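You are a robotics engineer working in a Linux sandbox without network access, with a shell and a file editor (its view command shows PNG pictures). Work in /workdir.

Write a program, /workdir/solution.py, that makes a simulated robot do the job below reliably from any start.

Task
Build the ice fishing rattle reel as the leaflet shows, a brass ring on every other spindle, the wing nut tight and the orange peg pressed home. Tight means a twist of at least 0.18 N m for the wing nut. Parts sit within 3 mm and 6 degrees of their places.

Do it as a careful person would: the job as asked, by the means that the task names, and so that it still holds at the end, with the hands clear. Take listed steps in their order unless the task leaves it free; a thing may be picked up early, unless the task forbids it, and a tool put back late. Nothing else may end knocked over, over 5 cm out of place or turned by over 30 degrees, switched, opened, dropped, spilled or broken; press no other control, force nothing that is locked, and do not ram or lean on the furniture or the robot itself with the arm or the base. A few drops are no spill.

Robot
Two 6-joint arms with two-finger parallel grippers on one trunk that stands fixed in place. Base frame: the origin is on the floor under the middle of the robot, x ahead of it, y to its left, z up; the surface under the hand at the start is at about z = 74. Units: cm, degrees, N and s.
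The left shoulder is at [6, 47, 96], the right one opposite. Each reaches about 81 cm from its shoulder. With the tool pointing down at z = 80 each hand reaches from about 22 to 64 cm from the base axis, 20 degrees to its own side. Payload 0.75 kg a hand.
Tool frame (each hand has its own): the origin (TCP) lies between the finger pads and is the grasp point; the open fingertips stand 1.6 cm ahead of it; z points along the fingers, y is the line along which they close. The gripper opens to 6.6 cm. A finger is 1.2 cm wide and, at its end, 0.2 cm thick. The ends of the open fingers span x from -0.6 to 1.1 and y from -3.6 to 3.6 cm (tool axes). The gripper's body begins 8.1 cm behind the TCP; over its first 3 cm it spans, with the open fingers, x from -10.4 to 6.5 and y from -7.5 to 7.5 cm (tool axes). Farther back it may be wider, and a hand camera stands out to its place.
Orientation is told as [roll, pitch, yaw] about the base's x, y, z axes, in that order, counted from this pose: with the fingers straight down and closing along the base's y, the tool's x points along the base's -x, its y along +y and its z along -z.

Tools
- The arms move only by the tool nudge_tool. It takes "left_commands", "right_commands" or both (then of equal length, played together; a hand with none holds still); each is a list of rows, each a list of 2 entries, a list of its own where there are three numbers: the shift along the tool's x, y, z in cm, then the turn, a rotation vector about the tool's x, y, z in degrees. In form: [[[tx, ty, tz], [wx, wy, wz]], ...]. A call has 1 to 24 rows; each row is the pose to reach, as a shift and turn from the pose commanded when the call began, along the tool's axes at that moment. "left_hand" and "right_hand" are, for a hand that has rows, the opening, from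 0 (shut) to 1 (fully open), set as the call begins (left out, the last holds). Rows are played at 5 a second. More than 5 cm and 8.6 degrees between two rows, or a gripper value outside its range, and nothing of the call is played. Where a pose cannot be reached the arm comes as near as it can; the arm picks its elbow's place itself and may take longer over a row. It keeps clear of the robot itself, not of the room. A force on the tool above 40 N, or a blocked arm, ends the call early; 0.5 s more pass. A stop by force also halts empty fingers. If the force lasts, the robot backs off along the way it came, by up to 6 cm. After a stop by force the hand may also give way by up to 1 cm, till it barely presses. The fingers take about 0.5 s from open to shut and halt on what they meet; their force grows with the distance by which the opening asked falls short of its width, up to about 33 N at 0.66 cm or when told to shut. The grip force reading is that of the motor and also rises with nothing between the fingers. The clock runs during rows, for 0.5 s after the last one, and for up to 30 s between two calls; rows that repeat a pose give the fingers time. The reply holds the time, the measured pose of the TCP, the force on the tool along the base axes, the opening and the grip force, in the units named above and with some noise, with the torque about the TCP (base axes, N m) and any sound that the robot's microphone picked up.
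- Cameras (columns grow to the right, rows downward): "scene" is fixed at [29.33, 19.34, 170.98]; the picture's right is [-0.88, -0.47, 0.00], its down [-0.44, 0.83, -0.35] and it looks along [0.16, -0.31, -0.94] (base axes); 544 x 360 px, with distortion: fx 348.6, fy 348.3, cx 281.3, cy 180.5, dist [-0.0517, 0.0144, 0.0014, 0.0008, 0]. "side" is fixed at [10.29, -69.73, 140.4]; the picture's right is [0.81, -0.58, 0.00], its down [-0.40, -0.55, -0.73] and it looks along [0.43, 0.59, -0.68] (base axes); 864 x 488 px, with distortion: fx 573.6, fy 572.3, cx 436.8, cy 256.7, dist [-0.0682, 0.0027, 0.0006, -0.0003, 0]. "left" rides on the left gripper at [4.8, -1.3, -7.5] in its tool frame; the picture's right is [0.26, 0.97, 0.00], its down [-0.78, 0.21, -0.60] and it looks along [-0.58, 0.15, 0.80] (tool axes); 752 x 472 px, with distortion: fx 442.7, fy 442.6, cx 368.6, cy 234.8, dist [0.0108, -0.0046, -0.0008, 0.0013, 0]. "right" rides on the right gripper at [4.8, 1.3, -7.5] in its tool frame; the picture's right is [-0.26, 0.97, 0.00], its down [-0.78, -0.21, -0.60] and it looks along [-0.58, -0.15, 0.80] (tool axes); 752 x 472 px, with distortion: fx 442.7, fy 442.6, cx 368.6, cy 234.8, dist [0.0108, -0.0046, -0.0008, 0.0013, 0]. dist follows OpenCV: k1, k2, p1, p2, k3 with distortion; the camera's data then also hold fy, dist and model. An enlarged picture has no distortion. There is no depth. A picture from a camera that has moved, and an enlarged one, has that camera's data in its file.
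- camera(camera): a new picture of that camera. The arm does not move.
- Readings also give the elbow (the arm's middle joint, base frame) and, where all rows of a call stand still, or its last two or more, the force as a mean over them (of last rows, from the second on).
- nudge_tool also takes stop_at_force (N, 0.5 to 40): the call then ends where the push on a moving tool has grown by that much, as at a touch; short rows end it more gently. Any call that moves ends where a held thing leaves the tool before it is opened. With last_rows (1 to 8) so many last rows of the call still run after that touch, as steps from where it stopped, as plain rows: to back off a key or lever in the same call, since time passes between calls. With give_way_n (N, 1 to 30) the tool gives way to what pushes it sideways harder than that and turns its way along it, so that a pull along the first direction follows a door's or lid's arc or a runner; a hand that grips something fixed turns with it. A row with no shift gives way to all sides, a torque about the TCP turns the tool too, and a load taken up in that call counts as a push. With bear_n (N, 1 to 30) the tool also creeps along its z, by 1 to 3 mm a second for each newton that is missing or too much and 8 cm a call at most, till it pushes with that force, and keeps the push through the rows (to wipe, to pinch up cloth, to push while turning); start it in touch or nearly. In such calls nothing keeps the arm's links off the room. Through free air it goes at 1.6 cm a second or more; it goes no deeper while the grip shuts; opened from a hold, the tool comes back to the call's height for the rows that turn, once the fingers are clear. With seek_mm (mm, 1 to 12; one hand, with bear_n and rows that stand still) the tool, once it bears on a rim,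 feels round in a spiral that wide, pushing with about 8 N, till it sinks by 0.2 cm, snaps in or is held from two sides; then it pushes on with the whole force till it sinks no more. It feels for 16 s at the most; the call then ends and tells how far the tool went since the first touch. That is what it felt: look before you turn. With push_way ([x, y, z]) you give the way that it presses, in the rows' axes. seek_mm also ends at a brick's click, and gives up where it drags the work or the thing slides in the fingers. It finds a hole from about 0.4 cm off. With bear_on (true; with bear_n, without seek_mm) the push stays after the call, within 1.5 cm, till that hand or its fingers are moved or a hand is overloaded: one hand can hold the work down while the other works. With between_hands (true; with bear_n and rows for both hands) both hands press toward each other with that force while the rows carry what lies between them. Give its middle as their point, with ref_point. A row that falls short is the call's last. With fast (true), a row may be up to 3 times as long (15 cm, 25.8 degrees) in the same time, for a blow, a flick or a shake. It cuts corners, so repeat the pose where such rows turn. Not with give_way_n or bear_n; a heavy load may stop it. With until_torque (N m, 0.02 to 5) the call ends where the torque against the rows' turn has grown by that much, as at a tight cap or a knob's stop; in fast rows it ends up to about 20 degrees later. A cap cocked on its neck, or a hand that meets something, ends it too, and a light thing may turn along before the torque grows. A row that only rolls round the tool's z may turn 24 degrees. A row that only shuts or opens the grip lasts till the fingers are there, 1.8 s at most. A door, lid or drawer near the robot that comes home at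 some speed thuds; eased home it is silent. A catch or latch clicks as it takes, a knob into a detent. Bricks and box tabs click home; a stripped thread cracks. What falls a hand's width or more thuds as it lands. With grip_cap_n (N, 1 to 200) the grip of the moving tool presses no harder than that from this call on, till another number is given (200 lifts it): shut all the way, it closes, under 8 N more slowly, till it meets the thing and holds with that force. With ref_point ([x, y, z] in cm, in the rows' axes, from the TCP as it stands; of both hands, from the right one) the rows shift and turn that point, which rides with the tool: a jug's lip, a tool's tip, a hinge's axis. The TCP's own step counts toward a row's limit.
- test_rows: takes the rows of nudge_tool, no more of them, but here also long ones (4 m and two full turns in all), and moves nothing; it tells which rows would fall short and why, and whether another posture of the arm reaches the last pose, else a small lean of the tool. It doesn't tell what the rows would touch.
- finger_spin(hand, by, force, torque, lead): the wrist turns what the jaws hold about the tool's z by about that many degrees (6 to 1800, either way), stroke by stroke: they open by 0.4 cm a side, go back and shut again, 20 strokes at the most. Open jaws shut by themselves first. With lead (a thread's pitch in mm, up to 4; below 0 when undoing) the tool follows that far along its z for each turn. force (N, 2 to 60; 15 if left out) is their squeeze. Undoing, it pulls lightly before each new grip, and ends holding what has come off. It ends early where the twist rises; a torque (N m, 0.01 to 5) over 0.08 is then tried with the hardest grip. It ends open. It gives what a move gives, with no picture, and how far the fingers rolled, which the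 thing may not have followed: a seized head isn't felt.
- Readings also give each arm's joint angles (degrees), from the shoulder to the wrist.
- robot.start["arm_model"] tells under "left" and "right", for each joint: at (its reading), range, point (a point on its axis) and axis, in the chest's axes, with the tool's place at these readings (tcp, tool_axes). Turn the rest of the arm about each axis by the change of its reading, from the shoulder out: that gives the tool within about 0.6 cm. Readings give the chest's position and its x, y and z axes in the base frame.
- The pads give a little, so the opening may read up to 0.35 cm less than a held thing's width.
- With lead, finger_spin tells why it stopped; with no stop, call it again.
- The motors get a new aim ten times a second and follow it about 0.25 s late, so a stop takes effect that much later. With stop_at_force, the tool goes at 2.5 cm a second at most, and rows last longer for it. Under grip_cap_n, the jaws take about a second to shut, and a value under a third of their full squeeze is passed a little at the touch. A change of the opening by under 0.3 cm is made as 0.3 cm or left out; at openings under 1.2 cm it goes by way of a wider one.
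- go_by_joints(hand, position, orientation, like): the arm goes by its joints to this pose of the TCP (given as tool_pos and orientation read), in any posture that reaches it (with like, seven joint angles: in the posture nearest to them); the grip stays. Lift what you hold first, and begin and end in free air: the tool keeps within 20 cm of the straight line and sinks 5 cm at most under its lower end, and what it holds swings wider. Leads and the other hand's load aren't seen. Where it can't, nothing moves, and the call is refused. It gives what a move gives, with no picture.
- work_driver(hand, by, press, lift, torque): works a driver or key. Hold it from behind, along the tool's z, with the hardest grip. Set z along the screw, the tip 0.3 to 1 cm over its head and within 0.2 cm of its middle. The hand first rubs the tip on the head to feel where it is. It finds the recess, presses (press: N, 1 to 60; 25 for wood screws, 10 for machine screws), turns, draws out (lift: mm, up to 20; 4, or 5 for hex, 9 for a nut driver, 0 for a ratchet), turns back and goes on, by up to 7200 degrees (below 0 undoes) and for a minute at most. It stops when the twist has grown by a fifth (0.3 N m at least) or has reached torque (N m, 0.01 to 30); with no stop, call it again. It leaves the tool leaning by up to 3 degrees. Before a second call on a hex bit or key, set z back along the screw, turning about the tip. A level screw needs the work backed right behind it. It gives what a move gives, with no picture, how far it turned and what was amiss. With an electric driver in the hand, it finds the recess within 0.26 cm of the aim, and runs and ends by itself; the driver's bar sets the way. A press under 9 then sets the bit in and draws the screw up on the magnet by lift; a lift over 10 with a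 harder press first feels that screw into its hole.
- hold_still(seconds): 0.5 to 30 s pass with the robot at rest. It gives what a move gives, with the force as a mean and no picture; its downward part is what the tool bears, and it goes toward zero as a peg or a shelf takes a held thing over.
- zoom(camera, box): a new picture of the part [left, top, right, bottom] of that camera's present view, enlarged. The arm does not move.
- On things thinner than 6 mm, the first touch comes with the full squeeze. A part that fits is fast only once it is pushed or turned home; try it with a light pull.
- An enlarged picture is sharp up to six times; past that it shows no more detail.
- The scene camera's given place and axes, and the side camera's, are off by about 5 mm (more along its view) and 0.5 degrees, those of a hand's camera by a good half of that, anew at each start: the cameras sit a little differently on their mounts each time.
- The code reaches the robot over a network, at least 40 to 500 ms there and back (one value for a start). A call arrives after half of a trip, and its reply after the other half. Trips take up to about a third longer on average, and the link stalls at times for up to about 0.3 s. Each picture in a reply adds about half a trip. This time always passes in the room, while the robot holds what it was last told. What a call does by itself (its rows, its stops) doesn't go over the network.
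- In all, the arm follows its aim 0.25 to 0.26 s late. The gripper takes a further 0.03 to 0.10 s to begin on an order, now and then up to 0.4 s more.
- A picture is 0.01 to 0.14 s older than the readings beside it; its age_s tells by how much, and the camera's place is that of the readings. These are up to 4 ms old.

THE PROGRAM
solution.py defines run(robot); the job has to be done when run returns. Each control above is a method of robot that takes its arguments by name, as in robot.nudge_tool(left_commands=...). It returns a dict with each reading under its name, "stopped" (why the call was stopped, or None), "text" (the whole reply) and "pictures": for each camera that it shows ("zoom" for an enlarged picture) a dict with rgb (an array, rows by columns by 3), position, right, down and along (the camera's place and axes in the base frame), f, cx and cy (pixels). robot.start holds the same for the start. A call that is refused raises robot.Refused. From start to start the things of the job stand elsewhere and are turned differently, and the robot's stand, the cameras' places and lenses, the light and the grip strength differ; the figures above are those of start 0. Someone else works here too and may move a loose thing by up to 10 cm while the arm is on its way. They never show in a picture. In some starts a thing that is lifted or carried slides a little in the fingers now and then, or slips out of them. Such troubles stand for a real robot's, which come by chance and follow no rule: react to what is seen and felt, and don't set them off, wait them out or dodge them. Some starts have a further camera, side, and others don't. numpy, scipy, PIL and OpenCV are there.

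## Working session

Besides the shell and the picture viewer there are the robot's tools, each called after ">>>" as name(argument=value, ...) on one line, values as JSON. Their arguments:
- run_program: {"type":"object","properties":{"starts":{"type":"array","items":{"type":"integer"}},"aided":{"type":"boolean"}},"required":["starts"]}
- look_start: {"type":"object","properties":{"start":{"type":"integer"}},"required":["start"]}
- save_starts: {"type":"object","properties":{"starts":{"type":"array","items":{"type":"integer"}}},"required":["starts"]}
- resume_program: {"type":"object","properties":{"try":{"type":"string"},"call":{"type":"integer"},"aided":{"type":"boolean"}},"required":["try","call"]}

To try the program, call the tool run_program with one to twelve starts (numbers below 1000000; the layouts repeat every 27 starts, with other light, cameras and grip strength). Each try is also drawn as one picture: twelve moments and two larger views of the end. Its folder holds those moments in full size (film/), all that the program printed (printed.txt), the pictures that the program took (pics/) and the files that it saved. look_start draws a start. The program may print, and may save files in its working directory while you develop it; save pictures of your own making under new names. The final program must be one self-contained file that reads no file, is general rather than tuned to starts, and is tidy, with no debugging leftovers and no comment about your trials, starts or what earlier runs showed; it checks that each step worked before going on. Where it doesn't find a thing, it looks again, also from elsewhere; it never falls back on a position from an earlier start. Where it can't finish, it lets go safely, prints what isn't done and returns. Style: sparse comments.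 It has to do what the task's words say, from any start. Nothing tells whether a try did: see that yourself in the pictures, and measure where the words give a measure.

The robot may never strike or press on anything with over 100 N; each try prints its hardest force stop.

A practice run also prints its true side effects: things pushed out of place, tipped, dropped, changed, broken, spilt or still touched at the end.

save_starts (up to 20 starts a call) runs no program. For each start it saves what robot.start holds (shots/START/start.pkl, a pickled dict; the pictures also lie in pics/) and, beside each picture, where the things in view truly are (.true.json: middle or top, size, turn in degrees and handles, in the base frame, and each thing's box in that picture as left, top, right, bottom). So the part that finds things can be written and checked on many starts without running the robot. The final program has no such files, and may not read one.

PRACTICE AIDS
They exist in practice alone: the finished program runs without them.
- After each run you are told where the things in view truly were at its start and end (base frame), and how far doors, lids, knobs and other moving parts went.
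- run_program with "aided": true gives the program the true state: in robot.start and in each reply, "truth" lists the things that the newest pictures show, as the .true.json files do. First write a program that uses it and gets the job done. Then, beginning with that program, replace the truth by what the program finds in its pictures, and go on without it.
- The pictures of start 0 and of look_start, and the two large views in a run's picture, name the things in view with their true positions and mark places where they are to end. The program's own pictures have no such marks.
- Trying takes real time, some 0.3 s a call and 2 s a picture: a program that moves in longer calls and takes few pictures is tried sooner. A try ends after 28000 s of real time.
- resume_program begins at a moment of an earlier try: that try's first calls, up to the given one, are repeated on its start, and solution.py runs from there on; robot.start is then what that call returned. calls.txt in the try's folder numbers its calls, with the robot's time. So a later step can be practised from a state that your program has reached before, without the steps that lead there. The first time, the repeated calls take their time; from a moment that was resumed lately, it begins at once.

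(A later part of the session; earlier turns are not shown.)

View /workdir/v/a.jpg

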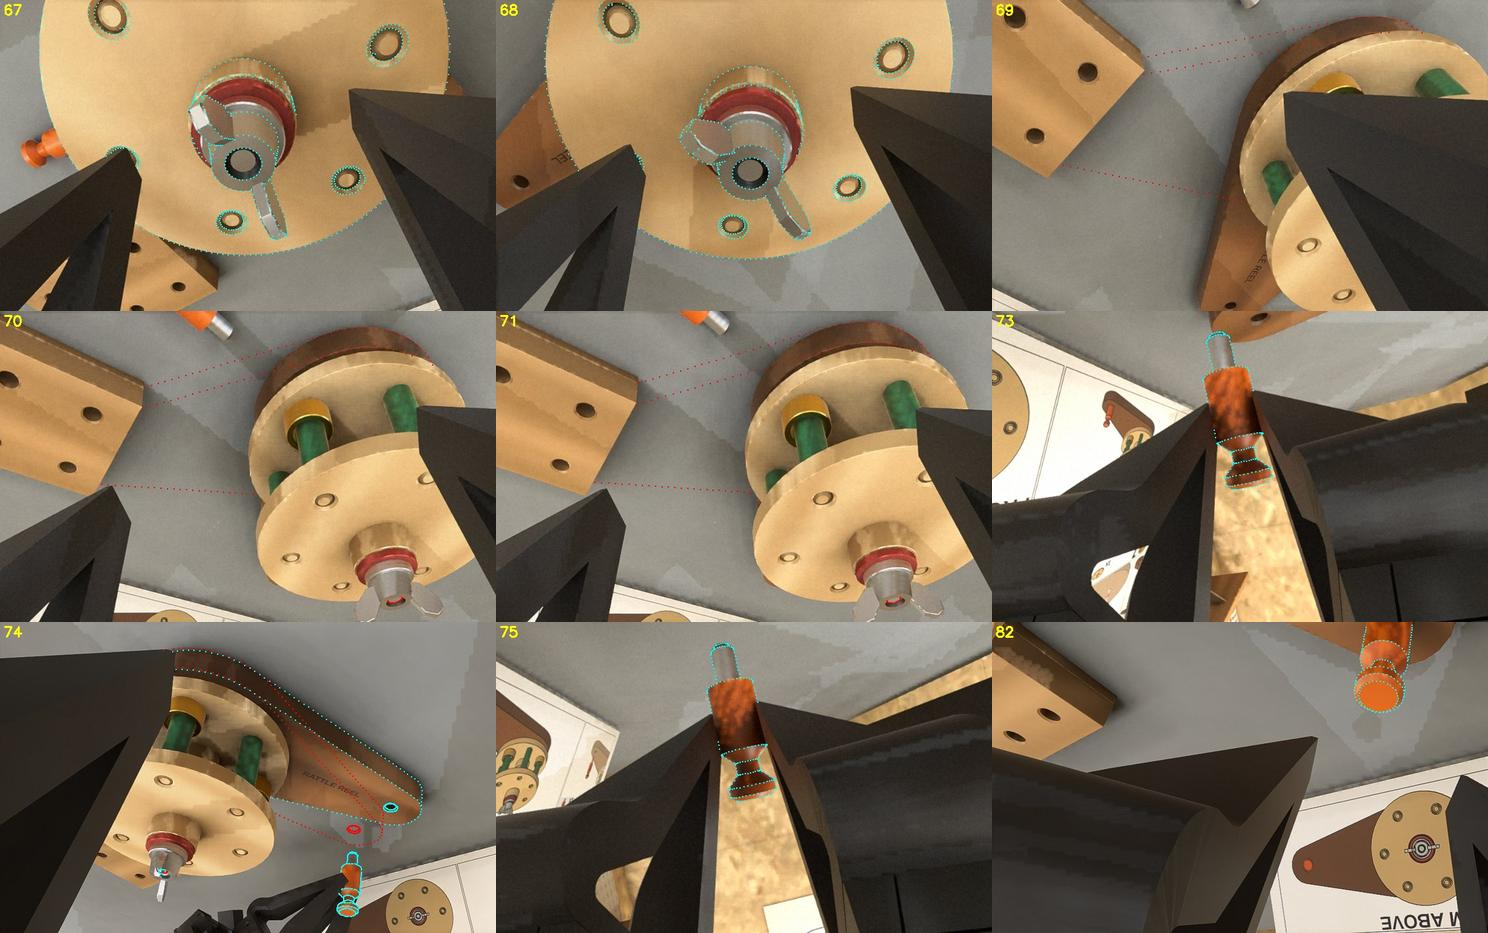

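```bash
cd /workdir && wc -l src/*.py && cat src/10_geom.py src/20_models.py src/25_parts.py
```

```text
   123 src/10_geom.py
   155 src/20_models.py
    78 src/25_parts.py
   131 src/30_vision.py
   179 src/35_filter.py
   214 src/40_arm.py
    75 src/50_bench.py
   191 src/55_survey.py
   257 src/60_plan.py
   283 src/70_moves.py
   124 src/75_hunt.py
   483 src/80_job.py
    13 src/90_run.py
    93 src/kin0.py
   105 src/vis0.py
  2504 total
"""Builds the rattle reel with both arms, guided by fitting the parts' shapes to the cameras' pictures.

Lengths are in cm and angles in radians; a pose is a 4 x 4 matrix.
"""
import bisect
import collections
import contextlib
import copy
import functools
import itertools

import cv2
import numpy as np
from scipy.spatial import ConvexHull, cKDTree

DEG = np.pi / 180
UP = np.array([0., 0., 1.])
TABLE = 74.0


class Trouble(Exception):
    """A step did not work out; the suspect is a thing that may not be where it was thought to be."""

    def __init__(self, message, suspect=None):
        super().__init__(message)
        self.suspect = suspect


# ---------------------------------------------------------------- geometry

def expm(v):
    return cv2.Rodrigues(np.asarray(v, float))[0]


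def logm(R):
    v = np.array([R[2, 1] - R[1, 2], R[0, 2] - R[2, 0], R[1, 0] - R[0, 1]]) / 2
    s = np.linalg.norm(v)
    angle = np.arctan2(s, (np.trace(R) - 1) / 2)
    return v * angle / max(s, 1e-12) if angle < 3 else cv2.Rodrigues(np.array(R))[0].ravel()


def ry(a):
    c, s = np.cos(a), np.sin(a)
    return np.array([[c, 0, s], [0, 1, 0], [-s, 0, c]])


def rz(a):
    c, s = np.cos(a), np.sin(a)
    return np.array([[c, -s, 0], [s, c, 0], [0, 0, 1]])


def pose(p=(0, 0, 0), R=None):
    T = np.eye(4)
    T[:3, 3] = p
    if R is not None:
        T[:3, :3] = R
    return T


def inv(T):
    return pose(-T[:3, :3].T @ T[:3, 3], T[:3, :3].T)


def apply(T, P):
    return np.asarray(P, float) @ T[:3, :3].T + T[:3, 3]


def bump(T, x):
    return T @ pose(x[:3], expm(x[3:6]))


def offset(A, B):
    """The x for which bump(A, x) is B."""
    D = inv(A) @ B
    return np.r_[D[:3, 3], logm(D[:3, :3])]


def shifted(T, d):
    return pose(T[:3, 3] + d, T[:3, :3])


def unit(v):
    return v / (np.linalg.norm(v, axis=-1, keepdims=True) + 1e-12)


def turn_onto(a, b):
    w = np.cross(unit(a), unit(b))
    return expm(unit(w) * np.arctan2(np.linalg.norm(w), unit(a) @ unit(b)))


def wrap(a, period=2 * np.pi):
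    return (a + period / 2) % period - period / 2


def bearing(v):
    return np.arctan2(v[1], v[0])


def heading(a):
    return np.array([np.cos(a), np.sin(a), 0.])


def lean(T):
    return np.arccos(np.clip(T[2, 2], -1, 1))


def yaw_of(T):
    return bearing((turn_onto(T[:3, 2], UP) @ T[:3, :3])[:, 0])


def upright(x, y, z, yaw=0.):
    return pose((x, y, z), rz(yaw))


def spaced(a, b, step):
    return np.linspace(a, b, int(np.ceil(np.linalg.norm(np.subtract(b, a)) / step)) + 1)


def facing(azimuth, tilt):
    """Tool axes: fingers down, then tipped forward by tilt toward the azimuth."""
    return rz(azimuth) @ ry(np.pi - tilt)


# ---------------------------------------------------------------- shapes

class Lathe:
    """A turned solid about z: outer and inner profile as (radius, height), and six holes on a circle."""

    def __init__(self, outer, inner=None, holes=None):
        self.outer = np.array(outer, float)
        self.inner = None if inner is None else np.array(inner, float)
        self.holes = None if holes is None else np.array(holes, float)
        self.radius, self.low, self.high = self.outer[:, 0].max(), self.outer[0, 1], self.outer[-1, 1]
        self.reversible = np.allclose(self.outer[::-1] * [1, -1] + [0, self.high], self.outer, atol=.01)
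        self.flips = [np.eye(4)] + [pose(self.high * UP, np.diag([1, -1, -1]))] * self.reversible
        circles = [(0, 0, r, z) for r, z in list(outer) + list(inner or [])]
        circles += [(x, y, r, z) for x, y, _ in HOLES for r, z in holes or []]
        P, D = [], []
        for x, y, r, z in circles:
            a = np.linspace(0, 2 * np.pi, int(18 + 26 * r), endpoint=False)
            P.append(np.c_[x + r * np.cos(a), y + r * np.sin(a), z + 0 * a])
            D.append(np.c_[-np.sin(a), np.cos(a), 0 * a])
        self.creases = np.vstack(P), np.vstack(D)
        profile = np.vstack([spaced(a, b, .6)[1:] for a, b in zip(self.outer[:-1], self.outer[1:])] + [outer[0]])
        self.skin = np.array([r * heading(a) + z * UP for r, z in profile for a in spaced(0, 2 * np.pi, .55 / r)[1:]])

    def inside(self, P, e=.012):
        z, r = P[..., 2], np.hypot(P[..., 0], P[..., 1])
        rs, zs = self.outer.T
        m = (z > self.low + e) & (z < self.high - e)
        m &= r < np.minimum(np.interp(z + e, zs, rs), np.interp(z - e, zs, rs)) - e
        if self.inner is not None:
            m &= r > np.interp(z, self.inner[:, 1], self.inner[:, 0]) + e
        if self.holes is not None:
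            a = wrap(np.arctan2(P[..., 1], P[..., 0]), np.pi / 3)
            m &= np.hypot(r * np.cos(a) - CAGE, r * np.sin(a)) > np.interp(z, self.holes[:, 1], self.holes[:, 0]) + e
        return m

    def hides(self, P, eye):
        d = eye - P + 1e-9
        a, b = (d[:, :2] ** 2).sum(1), (P[:, :2] * d[:, :2]).sum(1)
        root = np.sqrt(np.maximum(b * b - a * ((P[:, :2] ** 2).sum(1) - self.radius ** 2), 0))
        u, v = (self.low - P[:, 2]) / d[:, 2], (self.high - P[:, 2]) / d[:, 2]
        t0 = np.maximum(np.maximum((-b - root) / a, np.minimum(u, v)), 0)
        t1 = np.minimum(np.minimum((-b + root) / a, np.maximum(u, v)), 1)
        hit = t1 > t0
        if hit.any():
            t = t0[hit, None] + (t1 - t0)[hit, None] * RAY_STEPS
            hit[hit] = self.inside(P[hit, None] + d[hit, None] * t[..., None]).any(1)
        return hit

    def edges(self, eye):
        P, D = [self.creases[0]], [self.creases[1]]
        for (r0, z0), (r1, z1) in zip(self.outer[:-1], self.outer[1:]):
            c = (r0 + (r1 - r0) * (eye[2] - z0) / (z1 - z0)) / (np.hypot(eye[0], eye[1]) + 1e-9)
            if z1 - z0 < .19 or abs(c) >= 1:
                continue
            t = np.linspace(.1, .9, int(2 + 6 * (z1 - z0)))[:, None]
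            for side in (1, -1):
                h = heading(bearing(eye) + side * np.arccos(c))
                a, b = r0 * h + z0 * UP, r1 * h + z1 * UP
                P.append(a + t * (b - a))
                D.append(0 * t + unit(b - a))
        return np.vstack(P), np.vstack(D)


class Block:
    """The convex hull of some corners."""

    def __init__(self, corners, density=3., slack=.012):
        self.corners, self.slack = np.array(corners, float), slack
        hull = ConvexHull(self.corners)
        self.planes = np.unique(hull.equations.round(6), axis=0)
        P, D, N = [], [], []
        for i, (face, others) in enumerate(zip(hull.simplices, hull.neighbors)):
            for k, j in enumerate(others):
                normals = hull.equations[[i, j], :3]
                if j > i and normals[0] @ normals[1] < .9995:
                    a, b = self.corners[np.delete(face, k)]
                    n = int(np.ceil(np.linalg.norm(b - a) * density))
                    P += [a + (b - a) * (m + .5) / n for m in range(n)]
                    D += [unit(b - a)] * n
                    N += [normals] * n
        self.points, self.ways, self.normals = np.array(P), np.array(D), np.array(N)
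        self.sharp = (self.normals[:, 0] * self.normals[:, 1]).sum(1) < .8
        low, high = self.corners.min(0), self.corners.max(0)
        top = np.array(list(itertools.product(spaced(low[0], high[0], .8), spaced(low[1], high[1], .8), high[2:])))
        self.skin = np.vstack([self.points[::max(1, int(density / 1.5))], top[self.distance(top) < .01]])

    def distance(self, P):
        return (P @ self.planes[:, :3].T + self.planes[:, 3]).max(-1)

    def hides(self, P, eye):
        depth = P @ self.planes[:, :3].T + self.planes[:, 3] + self.slack
        rate = (eye - P) @ self.planes[:, :3].T + 1e-12
        t = -depth / rate
        return np.where(rate < 0, t, 0).max(1).clip(0) < np.where(rate > 0, t, 1).min(1).clip(max=1)

    def edges(self, eye):
        front = np.einsum('ijk,ik->ij', self.normals, eye - self.points) > 0
        use = (front[:, 0] != front[:, 1]) | (self.sharp & front[:, 0])
        return self.points[use], self.ways[use]


class Pit:
    """The mouth of a blind hole: it shows an edge and hides nothing."""
    skin = np.zeros((0, 3))

    def __init__(self, circles):
        self.creases = Lathe(circles).creases

    def hides(self, P, eye):
        return np.zeros(len(P), bool)

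    def edges(self, eye):
        return self.creases


class Group:
    """Several shapes, each at its pose."""
    reversible, flips = False, [np.eye(4)]

    def __init__(self, *members):
        self.members = [m if isinstance(m, tuple) else (m, np.eye(4)) for m in members]

    def skin(self):
        return np.vstack([apply(T, shape.skin) for shape, T in self.members])

    def hides(self, P, eye):
        hidden = np.zeros(len(P), bool)
        for shape, T in self.members:
            back = inv(T)
            hidden |= shape.hides(apply(back, P), apply(back, eye))
        return hidden

    def edges(self, eye):
        found = [(shape.edges(apply(inv(T), eye)), T) for shape, T in self.members]
        return np.vstack([apply(T, e[0]) for e, T in found]), np.vstack([e[1] @ T[:3, :3].T for e, T in found])


def box(xs, ys, zs):
    return Block(list(itertools.product(xs, ys, zs)))


def bore(r, h, c, way=1):
    return [(r + way * c, 0), (r, c), (r, h - c), (r + way * c, h)]


def tube(outer, inner, h, c_outer, c_inner):
    return Lathe(bore(outer, h, c_outer, -1), bore(inner, h, c_inner))


RAY_STEPS = np.r_[np.geomspace(.005, .1, 7), np.linspace(.16, .98, 13)]
CAGE = 4.4
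HOLES = [CAGE * heading(k * np.pi / 3) for k in range(6)]


def section(xs, ys, z):
    return list(itertools.product(xs, ys, [z]))


FULL_OPENING = 6.6
FINGERTIP = np.array([.27, 0, 1.6])
FINGER = Block(section((-.23, .77), (0, .2), 1.6) + section((-1.92, 1.76), (.48, 2.3), -3.3), 5)
KNUCKLE = Block(section((-1.92, 1.76), (.48, 2.3), -3.3) + section((-2.7, 2.9), (.6, 2.7), -4.6)
                + section((-2.7, 2.9), (.7, 2.7), -5.8) + section((-2, 2), (.8, 2.7), -7.3))
HOUSING = [box((-2, 2.1), (-7.5, 7.5), (-9.8, -7.2)), box((2, 6.5), (-2.4, 2.4), (-9.4, -7)),
           box((-4.2, 3.2), (-4, 4), (-23, -8.3)),
           Block([(x, y, z) for y in (-2.7, 2.7)
                  for x, z in ((-10.3, -9.1), (-11.5, -11.6), (-7.5, -13.7), (-4, -11), (-4, -13.3))])]


def jaws(width, shapes=(FINGER, KNUCKLE)):
    return [(shape, pose((0, s * width / 2, 0), np.diag([1, s, 1]))) for s in (1, -1) for shape in shapes]


def at_height(z):
    return pose((0, 0, z))


TAIL = 14.8
BOARD = Block([x * heading(0) + r * heading(a) + z * UP for x, r, n in ((0, 5.5, 48), (15, 2.2, 18))
               for a in np.arange(n) * 2 * np.pi / n for z in (.22, 2)], 2.5, slack=.15)
AXLE = Lathe([(.39, 2), (.39, 11.25), (.4, 12.85), (.3, 13)])
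SOCKET = Pit([(.415, 1.88), (.535, 2)])
BASE = Group(BOARD, AXLE, (SOCKET, pose((TAIL, 0, 0))))
SPACER = tube(1.1, .44, 1.2, .05, .1)
DISC = Lathe([(6, 0), (6, 1), (1.5, 1.001), (1.5, 2.35), (1.45, 2.4)], bore(.44, 2.4, .1), bore(.44, 1, .12))
SLEEVE = tube(1.3, .44, 3.15, .05, .1)
SPINDLE = Lathe([(.25, 0), (.4, .15), (.4, .899), (.6, .9), (.7, 1), (.7, 5.4), (.6, 5.5), (.4, 5.501), (.4, 6.25),
                 (.25, 6.4)])
RING = tube(1.15, .82, 1.2, .05, .08)
WASHER = tube(1.4, .44, .4, .04, .06)
COLLAR = tube(1.1, .44, .5, .04, .08)
BOSS = 1.7
WING = [(.84, .16), (1.2, .2), (1.91, 1.12), (1.96, 1.7), (1.61, 1.98), (1.11, 1.75), (.65, 1)]
NUT = Group(Lathe([(.9, 0), (.765, 1.02)], [(.435, 0), (.435, 1.02)]),
            *[Block([(s * x, y, z) for x, z in WING for y in (-.16, .16)], 6) for s in (1, -1)])
PEG = Lathe([(.27, 0), (.4, .16), (.4, 1.399), (.8, 1.4), (.8, 3.6), (.4, 4), (.4, 4.4), (.8, 4.8), (.8, 5.1),
             (.63, 5.25)])
RACK = box((-6, 6), (-4, 4), (0, 2.2))
TRAY = Group(box((-1.85, 8.15), (-2.2, 2.2), (0, 1.2)), box((-1.65, 6.15), (-.67, .67), (1.2, 2)),
             box((8.15, 12.15), (-2.2, 2.2), (0, 2.8)))

RACK_SEATS = [pose((x, y, 1.3)) for x in (-4, 0, 4) for y in (-2.2, 2.2)]
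TRAY_SEATS = {'washer': pose((0, 0, 2)), 'collar': pose((4.5, 0, 2))}
LEAFLET = Block([(x, y, z) for y in (-21.5, 21.5) for x, z in ((0, 0), (15, 28), (22, 28), (22, 0))])
PLATFORM = box((-20, 18.3), (-62, 62), (80, 86.3))

FINISHED = Group(BOARD, Lathe([(6, 3.2), (6, 9.8), (1.5, 9.81), (1.5, 12), (2, 14.2), (.3, 14.21)]))


def on_side(radius, length):
    return at_height(radius) @ pose(R=ry(np.pi / 2)) @ at_height(-length / 2)


STANDING = np.eye(4)
# grip: how high above the part's foot the fingertips take it; period: the turn after which it looks the same;
# lies: the ways in which it can rest on the bench, the steadiest first
Kind = collections.namedtuple('Kind', 'name shape colour width grip period lies', defaults=('', 0, 0, 0, [STANDING]))
KINDS = {k.name: k for k in (
    Kind('reel arm', BASE, 'tan', .8, 6.5, 2 * np.pi),
    Kind('disc', DISC, 'tan', 3, 1.15, np.pi / 3),
    Kind('rack', RACK, 'tan', period=np.pi),
    Kind('tray', TRAY, 'tan', period=2 * np.pi),
    Kind('peg', PEG, 'red', 1.6, 2.4, lies=[on_side(.8, PEG.high), STANDING]),
    Kind('spindle', SPINDLE, 'green', 1.4, 3.5, lies=[on_side(.7, SPINDLE.high), STANDING]),
    Kind('spacer', SPACER, 'white', 2.2, .1, lies=[STANDING, on_side(1.1, SPACER.high)]),
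    Kind('sleeve', SLEEVE, 'black', 2.6, 1.2, lies=[STANDING, on_side(1.3, SLEEVE.high)]),
    Kind('ring', RING, 'brass', 2.3, .1, lies=[STANDING, on_side(1.15, RING.high)]),
    Kind('washer', WASHER, 'red', 2.8, -.55),
    Kind('collar', COLLAR, 'steel', 2.2, -.55),
    Kind('wing nut', NUT, 'steel', 3.9, .15, np.pi, [STANDING, on_side(.85, 2) @ pose(R=rz(np.pi / 2))]))}
```

```bash
cd /workdir && cat src/30_vision.py src/35_filter.py
```

```text
# ---------------------------------------------------------------- pictures

class Picture:
    def __init__(self, data):
        self.rgb = np.ascontiguousarray(data['rgb'])
        self.size = np.array(self.rgb.shape[1::-1])
        self.f = np.array([data['f'], data.get('fy', data['f'])])
        self.centre = np.array([data['cx'], data['cy']])
        self.dist = data.get('dist')
        u, _, v = np.linalg.svd(np.array([data['right'], data['down'], data['along']]).T)
        self.T = pose(data['position'], u @ v)
        self.tone = cv2.GaussianBlur(20 * np.sqrt(self.rgb.astype('f4') + 8), (0, 0), .7)

    def pixel(self, P):
        """Pixels of points given in the camera's frame."""
        u = P[..., :2] / np.maximum(P[..., 2:], .1)
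        if self.dist is not None:
            k, x, y = self.dist, u[..., 0], u[..., 1]
            r = np.minimum(x * x + y * y, 2)
            g = 1 + r * (k[0] + r * (k[1] + r * k[4]))
            u = np.stack([x * g + 2 * k[2] * x * y + k[3] * (r + 2 * x * x),
                          y * g + k[2] * (r + 2 * y * y) + 2 * k[3] * x * y], -1)
        return u * self.f + self.centre

    def crop(self, middle, radius):
        part = copy.copy(self)
        low = np.clip(middle - radius, 0, self.size - 20).astype(int)
        high = np.clip(middle + radius, low + 20, self.size).astype(int)
        part.rgb, part.tone = (image[low[1]:high[1], low[0]:high[0]].copy() for image in (self.rgb, self.tone))
        part.size, part.centre = high - low, self.centre - low
        return part

    def shows(self, uv, margin=0):
        return ((uv >= margin) & (uv <= self.size - 1 - margin)).all(-1)

    def outline(self, shape, T, cover):
        """The edge points of a shape at T that are in sight, and their directions."""
        eye = inv(T)[:3, 3]
        P, D = shape.edges(eye)
        C = apply(T, P)
        use = self.shows(self.pixel(C), 4) & (C[:, 2] > 1)
        use[use] = ~shape.hides(P[use], eye)
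        use[use] = ~cover.hides(C[use], np.zeros(3))
        return P[use], D[use]

    def trace(self, T, P, D):
        uv = self.pixel(apply(T, P))
        along = unit(self.pixel(apply(T, P + .01 * D)) - uv)
        return uv, np.c_[-along[:, 1], along[:, 0]]

    def crossings(self, uv, across, reach):
        """Offset and strength of the picture's edges along each point's normal."""
        steps = np.arange(-reach - 2, reach + 3)
        line = uv[:, None] + across[:, None] * steps[:, None]
        along = np.c_[across[:, 1], -across[:, 0]][:, None]
        profile = sum(sample(self.tone, line + k * along) for k in (-3, -1.5, 0, 1.5, 3)) / 5
        slope = np.linalg.norm(profile[:, 2:] - profile[:, :-2], axis=2) / 3.5
        a, b, c = slope[:, :-2], slope[:, 1:-1], slope[:, 2:]
        peak = (b > a) & (b >= c)
        return steps[2:-2] + np.where(peak, .5 * (a - c) / np.minimum(a - 2 * b + c, -1e-6), 0), b * peak

    def floor(self):
        """The edge strength that grain alone gives."""
        grain = self.tone[2::4, 2:] - self.tone[2::4, :-2]
        return .35 + .45 * np.percentile(np.linalg.norm(grain, axis=2), 35)

    def search(self, shape, guesses, cover, reach, step=None, mute=None):
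        """Slides the outline of each guess over the picture; gives (guess, pose), the best on its edges first."""
        step = step or int(np.clip(self.f[0] / guesses[0][2, 3] / 22, 1, 5))
        small = cv2.GaussianBlur(cv2.resize(self.tone, None, fx=1 / step, fy=1 / step,
                                            interpolation=cv2.INTER_AREA), (0, 0), .8)
        gx, gy = cv2.Sobel(small, -1, 1, 0) / 8, cv2.Sobel(small, -1, 0, 1) / 8
        slopes = [np.linalg.norm(gx * np.cos(a) + gy * np.sin(a), axis=2) for a in np.arange(8) * np.pi / 8]
        slopes = [np.sqrt(np.minimum(s, 12)) for s in slopes]
        if mute is not None:
            slopes = np.array(slopes) * (1 - cv2.resize(mute.astype('f4'), small.shape[1::-1], interpolation=cv2.INTER_AREA))
        r = int(reach / step) + 1
        maps = [np.pad(slopes[k] - .6 * slopes[(k + 4) % 8], r + 2) for k in range(8)]
        found = []
        for n, T in enumerate(guesses):
            P, D = self.outline(shape, T, cover)
            if len(P) < 12:
                continue
            uv, across = self.trace(T, P[::1 + len(P) // 300], D[::1 + len(P) // 300])
            ways = np.round(np.arctan2(across[:, 1], across[:, 0]) / np.pi * 8).astype(int) % 8
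            spots = np.round((uv + .5) / step + 1.5).astype(int)
            score = sum(maps[k][v:v + 2 * r + 1, u:u + 2 * r + 1] for (u, v), k in zip(spots, ways)) / len(uv)
            for _ in range(2):
                v, u = np.unravel_index(score.argmax(), score.shape)
                ray = apply(T, P.mean(0))
                goal = ray / ray[2] + np.r_[np.array([u - r, v - r]) * step / self.f, 0]
                found.append((score[v, u], n, pose(R=turn_onto(ray, goal)) @ T))
                score[max(v - 4, 0):v + 5, max(u - 4, 0):u + 5] = -9
        return [f[1:] for f in sorted(found, key=lambda f: -f[0])]

    def fit(self, shape, T, expected, spread, cover):
        """Draws the outline onto the picture's edges, starting at T, under a prior of covariance spread.

        Gives the pose, the information that the edges hold about it, and the share of the outline that was met.
        """
        prior, floor = np.linalg.inv(spread), self.floor()
        coarse = np.clip(self.f[0] / T[2, 3] * .09, 3, 12)
        for n, gate in enumerate(np.r_[np.geomspace(coarse, 1.1, 7), 1, 1]):
            if n in (0, 2, 5):
                P, D = self.outline(shape, T, cover)
                if len(P) < 12:
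                    return T, np.zeros((6, 6)), 0.
            uv, across = self.trace(T, P, D)
            C = apply(T, P)
            g = across * self.f / C[:, 2:]
            g = np.c_[g, -(g * C[:, :2]).sum(1) / C[:, 2]] @ T[:3, :3]
            J = np.c_[g, np.cross(P, g)]
            where, strength = self.crossings(uv, across, int(2 * gate + 2))
            worth = np.sqrt(np.clip(strength - floor, 0, 10) / 10)
            rows, x, pull = np.arange(len(P)), np.zeros(6), offset(T, expected)
            for _ in range(4):
                weights = worth * np.exp(-.5 * ((where - (J @ x)[:, None]) / gate) ** 2)
                best = weights.argmax(1)
                w = weights[rows, best] * min(.7, 20 / len(P))
                info = J.T @ (J * w[:, None])
                x = np.linalg.solve(info + prior, J.T @ (w * where[rows, best]) + prior @ pull)
            T = bump(T, x)
        met = (np.abs(where - (J @ x)[:, None]) < 1.2) & (strength > 1.5 * floor)
        return T, info, met.any(1).sum() / (len(P) + 8)


def sample(image, uv):
    uv = uv.astype('f4')
    return cv2.remap(image, uv[..., 0], uv[..., 1], cv2.INTER_LINEAR, borderMode=cv2.BORDER_REPLICATE)


# ---------------------------------------------------------------- where things are

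def spread(across, up, tilt, turn):
    return np.array([across, across, up, tilt * DEG, tilt * DEG, turn * DEG])


class Filter:
    """A Kalman filter over the errors of all frames: arms, cameras and things."""
    NOISE = np.diag(spread(.012, .012, .05, .05) ** 2)

    def __init__(self):
        self.x, self.P = np.zeros(0), np.zeros((0, 0))

    def add(self, count):
        self.x, self.P = np.pad(self.x, (0, count)), np.pad(self.P, (0, count))
        return np.arange(len(self.x) - count, len(self.x))

    def forget(self, slots):
        self.x[slots] = self.P[slots] = self.P[:, slots] = 0

    def loosen(self, slots, by):
        self.P[slots, slots] += np.square(by)

    def predict(self, camera, thing):
        """The thing's pose from the camera, its Jacobian and its covariance."""
        T = inv(camera.at()) @ thing.at()
        H = np.zeros((6, len(self.x)))
        for i in set(camera.chain()) ^ set(thing.chain()):
            self.x[i] += 1e-5
            H[:, i] = offset(T, inv(camera.at()) @ thing.at()) / 1e-5
            self.x[i] -= 1e-5
        return T, H, H @ self.P @ H.T + self.NOISE

    def doubt(self, frame, thing):
        """How unsure it is where the thing stands across the frame's axis."""
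        return np.sqrt(np.linalg.eigvalsh(self.predict(frame, thing)[2][:2, :2])[1])

    def update(self, camera, thing, seen, info):
        before = self.x.copy()
        for _ in range(2):
            T, H, S = self.predict(camera, thing)
            gain = self.P @ H.T @ np.linalg.inv(S)
            self.x = before + gain @ (offset(T, seen) + H @ (self.x - before))
        self.P = self.P - gain @ (S - np.linalg.inv(np.linalg.inv(S) + info)) @ gain.T


class Frame:
    """A pose on a parent frame, with an error in the filter."""

    def __init__(self, belief, parent, T, doubt):
        self.belief, self.slots = belief, belief.add(6)
        self.put(parent, T, doubt)

    def put(self, parent, T, doubt, lie=np.eye(4)):
        self.parent, self.base, self.lie = parent, T, lie
        self.belief.forget(self.slots)
        self.loosen(doubt)

    def loosen(self, doubt):
        self.belief.loosen(self.slots, doubt)

    def local(self):
        x = self.belief.x[self.slots]
        return self.base @ pose(x[:3], expm([x[3], x[4], 0]) @ rz(x[5])) @ self.lie

    def at(self):
        return self.local() if self.parent is None else self.parent.at() @ self.local()

    def chain(self):
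        return list(self.slots) + ([] if self.parent is None else self.parent.chain())


class Seat:
    """A fixed pose on a frame."""

    def __init__(self, parent, T):
        self.parent, self.T = parent, T

    def local(self):
        return self.T

    def at(self):
        return self.parent.at() @ self.T

    def place(self):
        return self.at()[:3, 3]

    def chain(self):
        return self.parent.chain()


class Thing(Frame):
    def __init__(self, belief, kind, parent=None):
        super().__init__(belief, parent, np.eye(4), np.zeros(6))
        self.kind, self.name, self.shape, self.period = kind, kind.name, kind.shape, kind.period
        self.last = self.home = None

    def place(self):
        return self.at()[:3, 3]

    def lying(self):
        return self.lie[2, 2] < .5

    def raised(self):
        """Whether it rests on something other than the bench."""
        T = self.at() @ inv(self.lie)
        return T[2, 3] > TABLE + .9 or lean(T) > 12 * DEG

    def lose(self):
        self.last = self.last if self.lost() else self.at()
        self.put(None, np.eye(4), np.zeros(6))

    def lost(self):
        return self.place()[2] < TABLE / 2

    def nearest_lie(self, T):
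        """Tells a pose as a lie and, as level as it can be, the frame under it."""
        turns = [pose(R=rz(a)) for a in np.arange(0, 2 * np.pi, self.period or 3 * DEG)]
        ways = itertools.product(self.kind.lies, self.shape.flips, turns)
        return min(((lie, T @ flip @ turn @ inv(lie)) for lie, flip, turn in ways), key=lambda way: lean(way[1]))

    def slack(self):
        """How far the thing may have moved unnoticed: on the bench, on another thing or in the fingers."""
        turn = 10 if self.period or self.lying() else 0
        if self.parent is None:
            return spread(.6, .25, 0 if self.shape is BASE else 2, turn)
        return spread(.05, .1, 1, turn) if isinstance(self.parent, Thing) else spread(.4, .4, 8, turn)

    def hosts(self):
        """The thing itself and all that it sits on."""
        return [self] + (self.parent.hosts() if isinstance(self.parent, Thing) else [])


def match(picture, camera, thing, shape, cover):
    """Looks for the shape where the filter allows the thing to be; gives a score and what the filter would take in."""
    belief, before = thing.belief, thing.belief.x
    T, H, S = belief.predict(camera, thing)
    middle = apply(T, shape.skin.mean(0))
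    if middle[2] < 1:
        return 0., None
    view = turn_onto(middle, UP) @ T[:3, :3]
    *across, deep = np.sqrt(np.diag(view @ S[:3, :3] @ view.T))
    size, distance = np.ptp(shape.skin, axis=0).max() / 2, np.linalg.norm(middle)
    spin = np.r_[0, 0, 0, thing.lie[2, :3]]
    turn_doubt = min(2.5 * np.sqrt(spin @ S @ spin), np.pi if thing.lying() else thing.period / 2)
    turns = spaced(-turn_doubt, turn_doubt, .4 / size) if turn_doubt * size > .2 else [0.]
    scale_doubt = 2 * deep / distance
    scales = spaced(1 - scale_doubt, 1 + scale_doubt, .2 / size) if scale_doubt * size > .25 else [1.]
    guesses = []
    for a in turns:
        belief.x = before + a * belief.P @ H.T @ spin / (spin @ S @ spin)
        G = inv(camera.at()) @ thing.at()
        guesses += [(belief.x, a * a / (spin @ S @ spin), shifted(G, (k - 1) * middle)) for k in scales]
    reach = (3.5 * max(across) + .15) * picture.f[0] / distance
    best = 0., None
    for k, start in picture.search(shape, [guess[2] for guess in guesses], cover, reach)[:4]:
        belief.x, odd, _ = guesses[k]
        T, _, S = belief.predict(camera, thing)
        seen, info, share = picture.fit(shape, start, T, S, cover)
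        miss = offset(T, seen)
        odd += miss @ np.linalg.solve(S, miss)
        TRACE('cand', thing, picture, seen, cover, share, odd, miss)
        score = share - .005 * odd - .02 * max(odd - 16, 0)
        if score > best[0]:
            best = score, (belief.x, seen, info)
    belief.x = before
    return best


def sight(picture, camera, thing, cover, least=.5, shape=None):
    """Tells whether the thing is where the filter allows it to be; if so, the filter takes it in."""
    score, found = match(picture, camera, thing, shape or thing.shape, cover)
    TRACE('sight', thing, picture, camera, cover, score > least, found, shape or thing.shape)
    if score > least:
        thing.belief.x, seen, info = found
        thing.belief.update(camera, thing, seen, info)
    return score > least
```

```bash
cd /workdir && cat src/40_arm.py src/50_bench.py
```

```text
# ---------------------------------------------------------------- arms

UPPER_ARM, FOREARM, WRIST, BEND = 30.58, 30.0, 19.97, 11.23 * DEG
LOWEST = np.array([-120, -60, 20, -150, 14, -168]) * DEG
HIGHEST = np.array([120, 68, 150, 150, 120, 168]) * DEG
FINGERS_DOWN = np.diag([-1., 1, -1])


def forward(q):
    """The tool's pose from the shoulder."""
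    turn = rz(q[0])
    fore = turn @ ry(q[1] + q[2])
    R = fore @ rz(q[3]) @ ry(q[4]) @ rz(q[5])
    return pose(turn @ ry(q[1] + BEND)[:, 2] * UPPER_ARM + fore[:, 2] * FOREARM + R[:, 2] * WRIST, R)


def backward(T):
    w = T[:3, 3] - WRIST * T[:3, 2]
    d, line = np.linalg.norm(w), np.arctan2(np.hypot(w[0], w[1]), w[2])
    a = np.arccos(np.clip((UPPER_ARM ** 2 + d * d - FOREARM ** 2) / (2 * UPPER_ARM * d), -1, 1))
    b = np.arccos(np.clip((FOREARM ** 2 + d * d - UPPER_ARM ** 2) / (2 * FOREARM * d), -1, 1))
    M = (rz(bearing(w)) @ ry(line + b)).T @ T[:3, :3]
    return np.array([bearing(w), line - a - BEND, a + b + BEND, np.arctan2(M[1, 2], M[0, 2]),
                     np.arccos(np.clip(M[2, 2], -1, 1)), np.arctan2(M[2, 1], -M[2, 0])])


def loads(q):
    """Gravity's torque on each joint, roughly from -1 to 1."""
    upper, s, c = np.sin(q[1] + BEND), np.sin(q[1] + q[2]), np.cos(q[1] + q[2])
    hand = s * np.cos(q[4]) + c * np.cos(q[3]) * np.sin(q[4])
    return np.array([0, .55 * upper + .35 * s + .1 * hand, .78 * s + .22 * hand, -s * np.sin(q[3]) * np.sin(q[4]),
                     c * np.sin(q[4]) + s * np.cos(q[3]) * np.cos(q[4]), 0])


def margin(q):
    """How far a posture is from the joints' limits, a stretched elbow and a straight wrist."""
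    return min((q - LOWEST).min(), (HIGHEST - q).min(), q[2] - 36 * DEG)


class Arm:
    """One arm. q is what its joints read; at() is where the tool truly is, as far as the filter knows."""
    DOUBT = np.r_[np.array([1, 1, 1, 2, 2, 2, .6, .6, .8, .8]) * DEG, .2, .12, .08, .2]
    SAG = np.array([0, 1.45, .62, .4, .2, 0]) * DEG
    PLAY = np.array([[.12, .35, .35, .24, .22, .25], [0, .65, 0, 0, 0, 0]]) * DEG
    STIFFNESS = np.array([16000, 16000, 16000, 2000, 2000, 2000])

    def __init__(self, robot, side, belief):
        self.robot, self.side, self.belief = robot, side, belief
        self.sign = 1 if side == 'left' else -1
        self.shoulder = np.array([6., 47 * self.sign, 96])
        self.slots = belief.add(len(self.DOUBT))
        belief.loosen(self.slots, self.DOUBT)
        self.trim = np.zeros((2, 6))
        self.take(robot.start)
        self.aim = None
        self.first = Picture(robot.start['pictures'][side])
        self.mount = inv(self.read) @ self.first.T
        self.camera = Frame(belief, self, self.mount, spread(.2, .45, .25, .25))
        self.load, self.snapped = None, False

    def take(self, reply):
        roll, pitch, yaw = np.array(reply[self.side + '_orientation']) * DEG
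        self.read = pose(reply[self.side + '_tool_pos'], rz(yaw) @ ry(pitch) @ expm([roll, 0, 0]) @ FINGERS_DOWN)
        self.q = backward(shifted(self.read, -self.shoulder))
        self.width, self.reply = reply[self.side + '_width'], reply

    def error(self, q):
        x = self.belief.x[self.slots]
        return x[:6] + np.r_[0, x[6:10], 0] * loads(q)

    def root(self):
        return self.shoulder + self.belief.x[self.slots[10]] * UP

    def at(self, q=None):
        q = self.q if q is None else q
        return shifted(forward(q + self.error(q)), self.root()) @ pose(self.belief.x[self.slots[11:]])

    def chain(self):
        return list(self.slots)

    def joints(self, T):
        q = backward(shifted(T @ pose(-self.belief.x[self.slots[11:]]), -self.root()))
        return q - self.error(q - self.error(q))

    def picture(self, box=None):
        if box is None:
            picture = Picture(self.robot.camera(camera=self.side)['pictures'][self.side])
        else:
            picture = Picture(self.robot.zoom(camera=self.side, box=box)['pictures']['zoom'])
        self.q = backward(shifted(picture.T @ inv(self.mount), -self.shoulder))
        return picture

    def anchor(self):
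        """Rows count from the commanded pose; this makes that pose known again."""
        self.aim = shifted(forward(self.q + self.lead(self.q, 0)), self.shoulder)
        M = self.aim[:3, :3] @ FINGERS_DOWN
        angles = np.array([np.arctan2(M[2, 1], M[2, 2]), -np.arcsin(M[2, 0]), bearing(M[:, 0])]) / DEG
        with contextlib.suppress(self.robot.Refused):
            self.take(self.robot.go_by_joints(hand=self.side, position=self.aim[:3, 3].tolist(), orientation=angles.tolist(),
                                              like=list(self.reply[self.side + '_joint angles'])))

    def play(self, aims, opening=None, **options):
        """Commands these joint angles, one after another; tells why the arm stopped early, if it did."""
        last = self.aimed()
        poses = [self.aim]
        for q in aims:
            rolls = np.abs(q - last)[:5].max() < 1e-6
            step = offset(forward(last), forward(q))
            turn = max(np.abs(q - last).max(), np.linalg.norm(step[3:]))
            n = int(max(np.linalg.norm(step[:3]) / 4.7, turn / ((23.5 if rolls else 8.2) * DEG))) + 1
            poses += [shifted(forward(last + (q - last) * k / n), self.shoulder) for k in range(1, n + 1)]
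            last = q
        if opening is not None:
            options[self.side + '_hand'] = float(np.clip(opening / FULL_OPENING, 0, 1))
        for i in range(1, len(poses), 24):
            rows = [offset(self.aim, T) for T in poses[i:i + 24]]
            options[self.side + '_commands'] = [[x[:3].tolist(), (x[3:] / DEG).tolist()] for x in rows]
            self.take(self.robot.nudge_tool(**options))
            self.aim = poses[i + len(rows) - 1]
            self.snapped |= 'snap' in self.reply['text']
            TRACE('reply', self)
            stopped = 'out of reach' if 'out of reach' in self.reply['text'] else self.reply['stopped']
            if stopped:
                self.aim = None
            if self.load and ('left the tool' in self.reply['text'] or self.width < .25):
                part, self.load = self.load, None
                part.lose()
                raise Trouble(f'the {part.name} slipped out of the fingers')
            if stopped:
                return stopped

    def lead(self, q, way):
        """How far the command must be ahead of joints that move this way, against weight and friction."""
        load = loads(q)
        return self.trim[0] - self.SAG * load + way * (self.PLAY[0] + self.PLAY[1] * np.abs(load) + self.trim[1])

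    def follow(self, path, opening=None, free=True, extra=0., **options):
        """Goes along a path of joint readings and eases into its end."""
        if self.aim is None:
            self.anchor()
        way, aims, mark, q0 = np.zeros(6), [], self.q, self.q
        before = path[-2] if len(path) > 1 else self.q
        if np.abs(path[-1] - before).max() > DEG:
            path = path[:-1] + [before + k * (path[-1] - before) for k in (.6, .9, 1)]
        for q in path:
            moved = np.abs(q - mark) > np.array([.03, .05, .06, .1, .1, .15]) * DEG
            way, mark = np.where(moved, np.sign(q - mark), way), np.where(moved, q, mark)
            aims.append(q + self.lead(q, way))
        aims = list(np.array(aims) + extra)
        stopped = self.play(aims + aims[-1:], opening, **options)
        short = path[-1] - self.q
        TRACE('move', self, q0, path, aims[-1], way, free, stopped)
        if stopped == 'out of reach':
            stopped = self.play(aims[-1:] * 2)
        if free and stopped:
            raise Trouble(f'the {self.side} arm was stopped on its way')
        if free and np.abs(short).max() > 2.5 * DEG:
            self.aim = None
        elif free:
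            self.trim += .12 * np.clip(short, -.5 * DEG, .5 * DEG) * [np.abs(way), .5 * way]
        return stopped

    def tip(self):
        return apply(self.at(), FINGERTIP)

    def hang(self, T):
        """How far the load hangs under the fingertips with the tool at this pose."""
        if self.load is None:
            return 0.
        return apply(T, FINGERTIP)[2] - apply(T @ self.load.local(), self.load.shape.skin)[:, 2].min() + .5

    def jacobian(self, point):
        return np.array([apply(self.at(self.q + d), point) - apply(self.at(), point) for d in np.eye(6) * 1e-4]).T / 1e-4

    def line(self, start, goal, step):
        """Joint readings along a straight line of the tool."""
        x = offset(start, goal)
        n = int(max(np.linalg.norm(x[:3]) / step, np.linalg.norm(x[3:]) / (2.2 * step * DEG))) + 1
        return [self.joints(bump(start, x * k / n)) for k in range(1, n + 1)]

    def glide(self, goal, step=1.5, **options):
        return self.follow(self.line(self.at(), goal, step), **options)

    def aimed(self):
        if self.aim is None:
            self.anchor()
        return backward(shifted(self.aim, -self.shoulder))

    def grip(self, opening, rows=3, **options):
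        return self.play([self.aimed()] * rows, opening, **options)

    def roll(self, angle, step, opening=None, wait=0, **options):
        """Turns the last joint alone, after some rows of rest for the fingers."""
        q = self.aimed()
        return self.play([q + a * np.eye(6)[5] for a in [0] * wait + list(spaced(0, angle, step)[1:])], opening, **options)

    def springs(self, force):
        """How far the joints' commands must go on for the fingertips to push with this force."""
        return self.jacobian(FINGERTIP).T @ force / self.STIFFNESS

    def arc(self, q0, q1, floor):
        """Joint readings from one posture to another, raised where the fingertips would dip under the floor."""
        A, B = self.at(q0), self.at(q1)
        n = int(max(np.abs(q1 - q0).max() / (6 * DEG), np.linalg.norm(A[:3, 3] - B[:3, 3]) / 3.5)) + 1
        path = []
        for k in range(1, n):
            q = q0 + (q1 - q0) * k / n
            for _ in range(3):
                tip = apply(self.at(q), FINGERTIP) - self.shoulder
                q[1] -= max(floor - self.shoulder[2] - tip[2], 0) / max(np.hypot(tip[0], tip[1]), 20)
            path.append(q)
        return path + [q1]


# ---------------------------------------------------------------- the bench and what is on it

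class Bench:
    def __init__(self, robot):
        self.robot, self.belief = robot, Filter()
        self.arms = [Arm(robot, side, self.belief) for side in ('left', 'right')]
        self.things = []

    def add(self, name):
        self.things.append(Thing(self.belief, KINDS[name]))
        return self.things[-1]

    def cover(self, camera, but=None):
        """All that may hide a thing from a camera, in that camera's frame."""
        solids = [(t.shape, t.at()) for t in self.things if t is not but]
        solids += [(shape, arm.at() @ T) for arm in self.arms for shape, T in jaws(arm.width)]
        solids += [(shape, arm.at()) for arm in self.arms if arm.slots[0] not in camera.chain() for shape in HOUSING]
        back = inv(camera.at())
        return Group((PLATFORM, back), *[(shape, back @ T) for shape, T in solids])

    def find_fingers(self, arm, picture):
        """The fingers in the picture tell how the camera sits on the hand."""
        tips = Thing(self.belief, Kind('fingers', Group(*jaws(arm.width, [FINGER]))), arm)
        return sight(picture, arm.camera, tips, Group(*[(s, inv(arm.camera.local()) @ T)
                                                       for s, T in jaws(arm.width, [KNUCKLE])]), .3)

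    def snapshot(self, arm, things):
        """A picture of the hand's camera, enlarged as far as these things are sure to stay in it."""
        spots = []
        for thing in things:
            T, _, S = self.belief.predict(arm.camera, thing)
            P = apply(T, thing.shape.skin)
            room = (3 * np.sqrt(np.linalg.eigvalsh(S[:3, :3])[1]) + .4) * arm.first.f[0] / P[:, 2:].clip(4)
            spots += [arm.first.pixel(P) - room, arm.first.pixel(P) + room]
        size = arm.first.size
        low, high = np.vstack(spots).min(0).clip(0, size), np.vstack(spots).max(0).clip(0, size)
        half = size * max(((high - low) / size).max(), .25) / 2
        if half[0] > .42 * size[0]:
            return arm.picture()
        middle = np.clip((low + high) / 2, half, size - half)
        return arm.picture([int(v) for v in np.r_[middle - half, middle + half]])

    def see(self, arm, *things):
        return self.read(self.snapshot(arm, things), arm.camera, things)

    def shown(self, picture, camera, thing):
        """How much of a thing's outline is in sight; from 1 on it is enough to go by."""
        T = inv(camera.at()) @ thing.at()
        eye = inv(T)[:3, 3]
        full = (~thing.shape.hides(thing.shape.edges(eye)[0], eye)).sum()
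        return len(picture.outline(thing.shape, T, self.cover(camera, thing))[0]) / np.clip(.2 * full, 20, 45)

    def read(self, picture, camera, things):
        """Finds these things in a picture, the one that shows most first; tells which were found."""
        found, pinned, shown = {}, [], {t: self.shown(picture, camera, t) for t in things}
        for thing in sorted(things, key=lambda t: shown[t] * len(t.shape.skin) ** .5, reverse=True):
            cover = self.cover(camera, thing)
            found[thing] = shown[thing] > 1 and sight(picture, camera, thing, cover)
            if shown[thing] > 1.5 and not found[thing]:
                before = self.belief.P.copy()
                for host in thing.hosts()[:1 if thing.name == 'spindle' else None]:
                    host.loosen(host.slack() * (host not in pinned))
                found[thing] = sight(picture, camera, thing, cover, .55)
                if not found[thing]:
                    self.belief.P = before
            pinned += thing.hosts() * bool(found[thing])
        return [found[t] for t in things]


def viewpoint(target, azimuth, tilt, distance, angle=23 * DEG):
    """The tool's pose at which its camera has the target at this distance, just beyond the fingertips."""
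    R = facing(azimuth, tilt)
    return pose(target - R @ [4.8 - distance * np.sin(angle), 0, distance * np.cos(angle) - 7.5], R)
```

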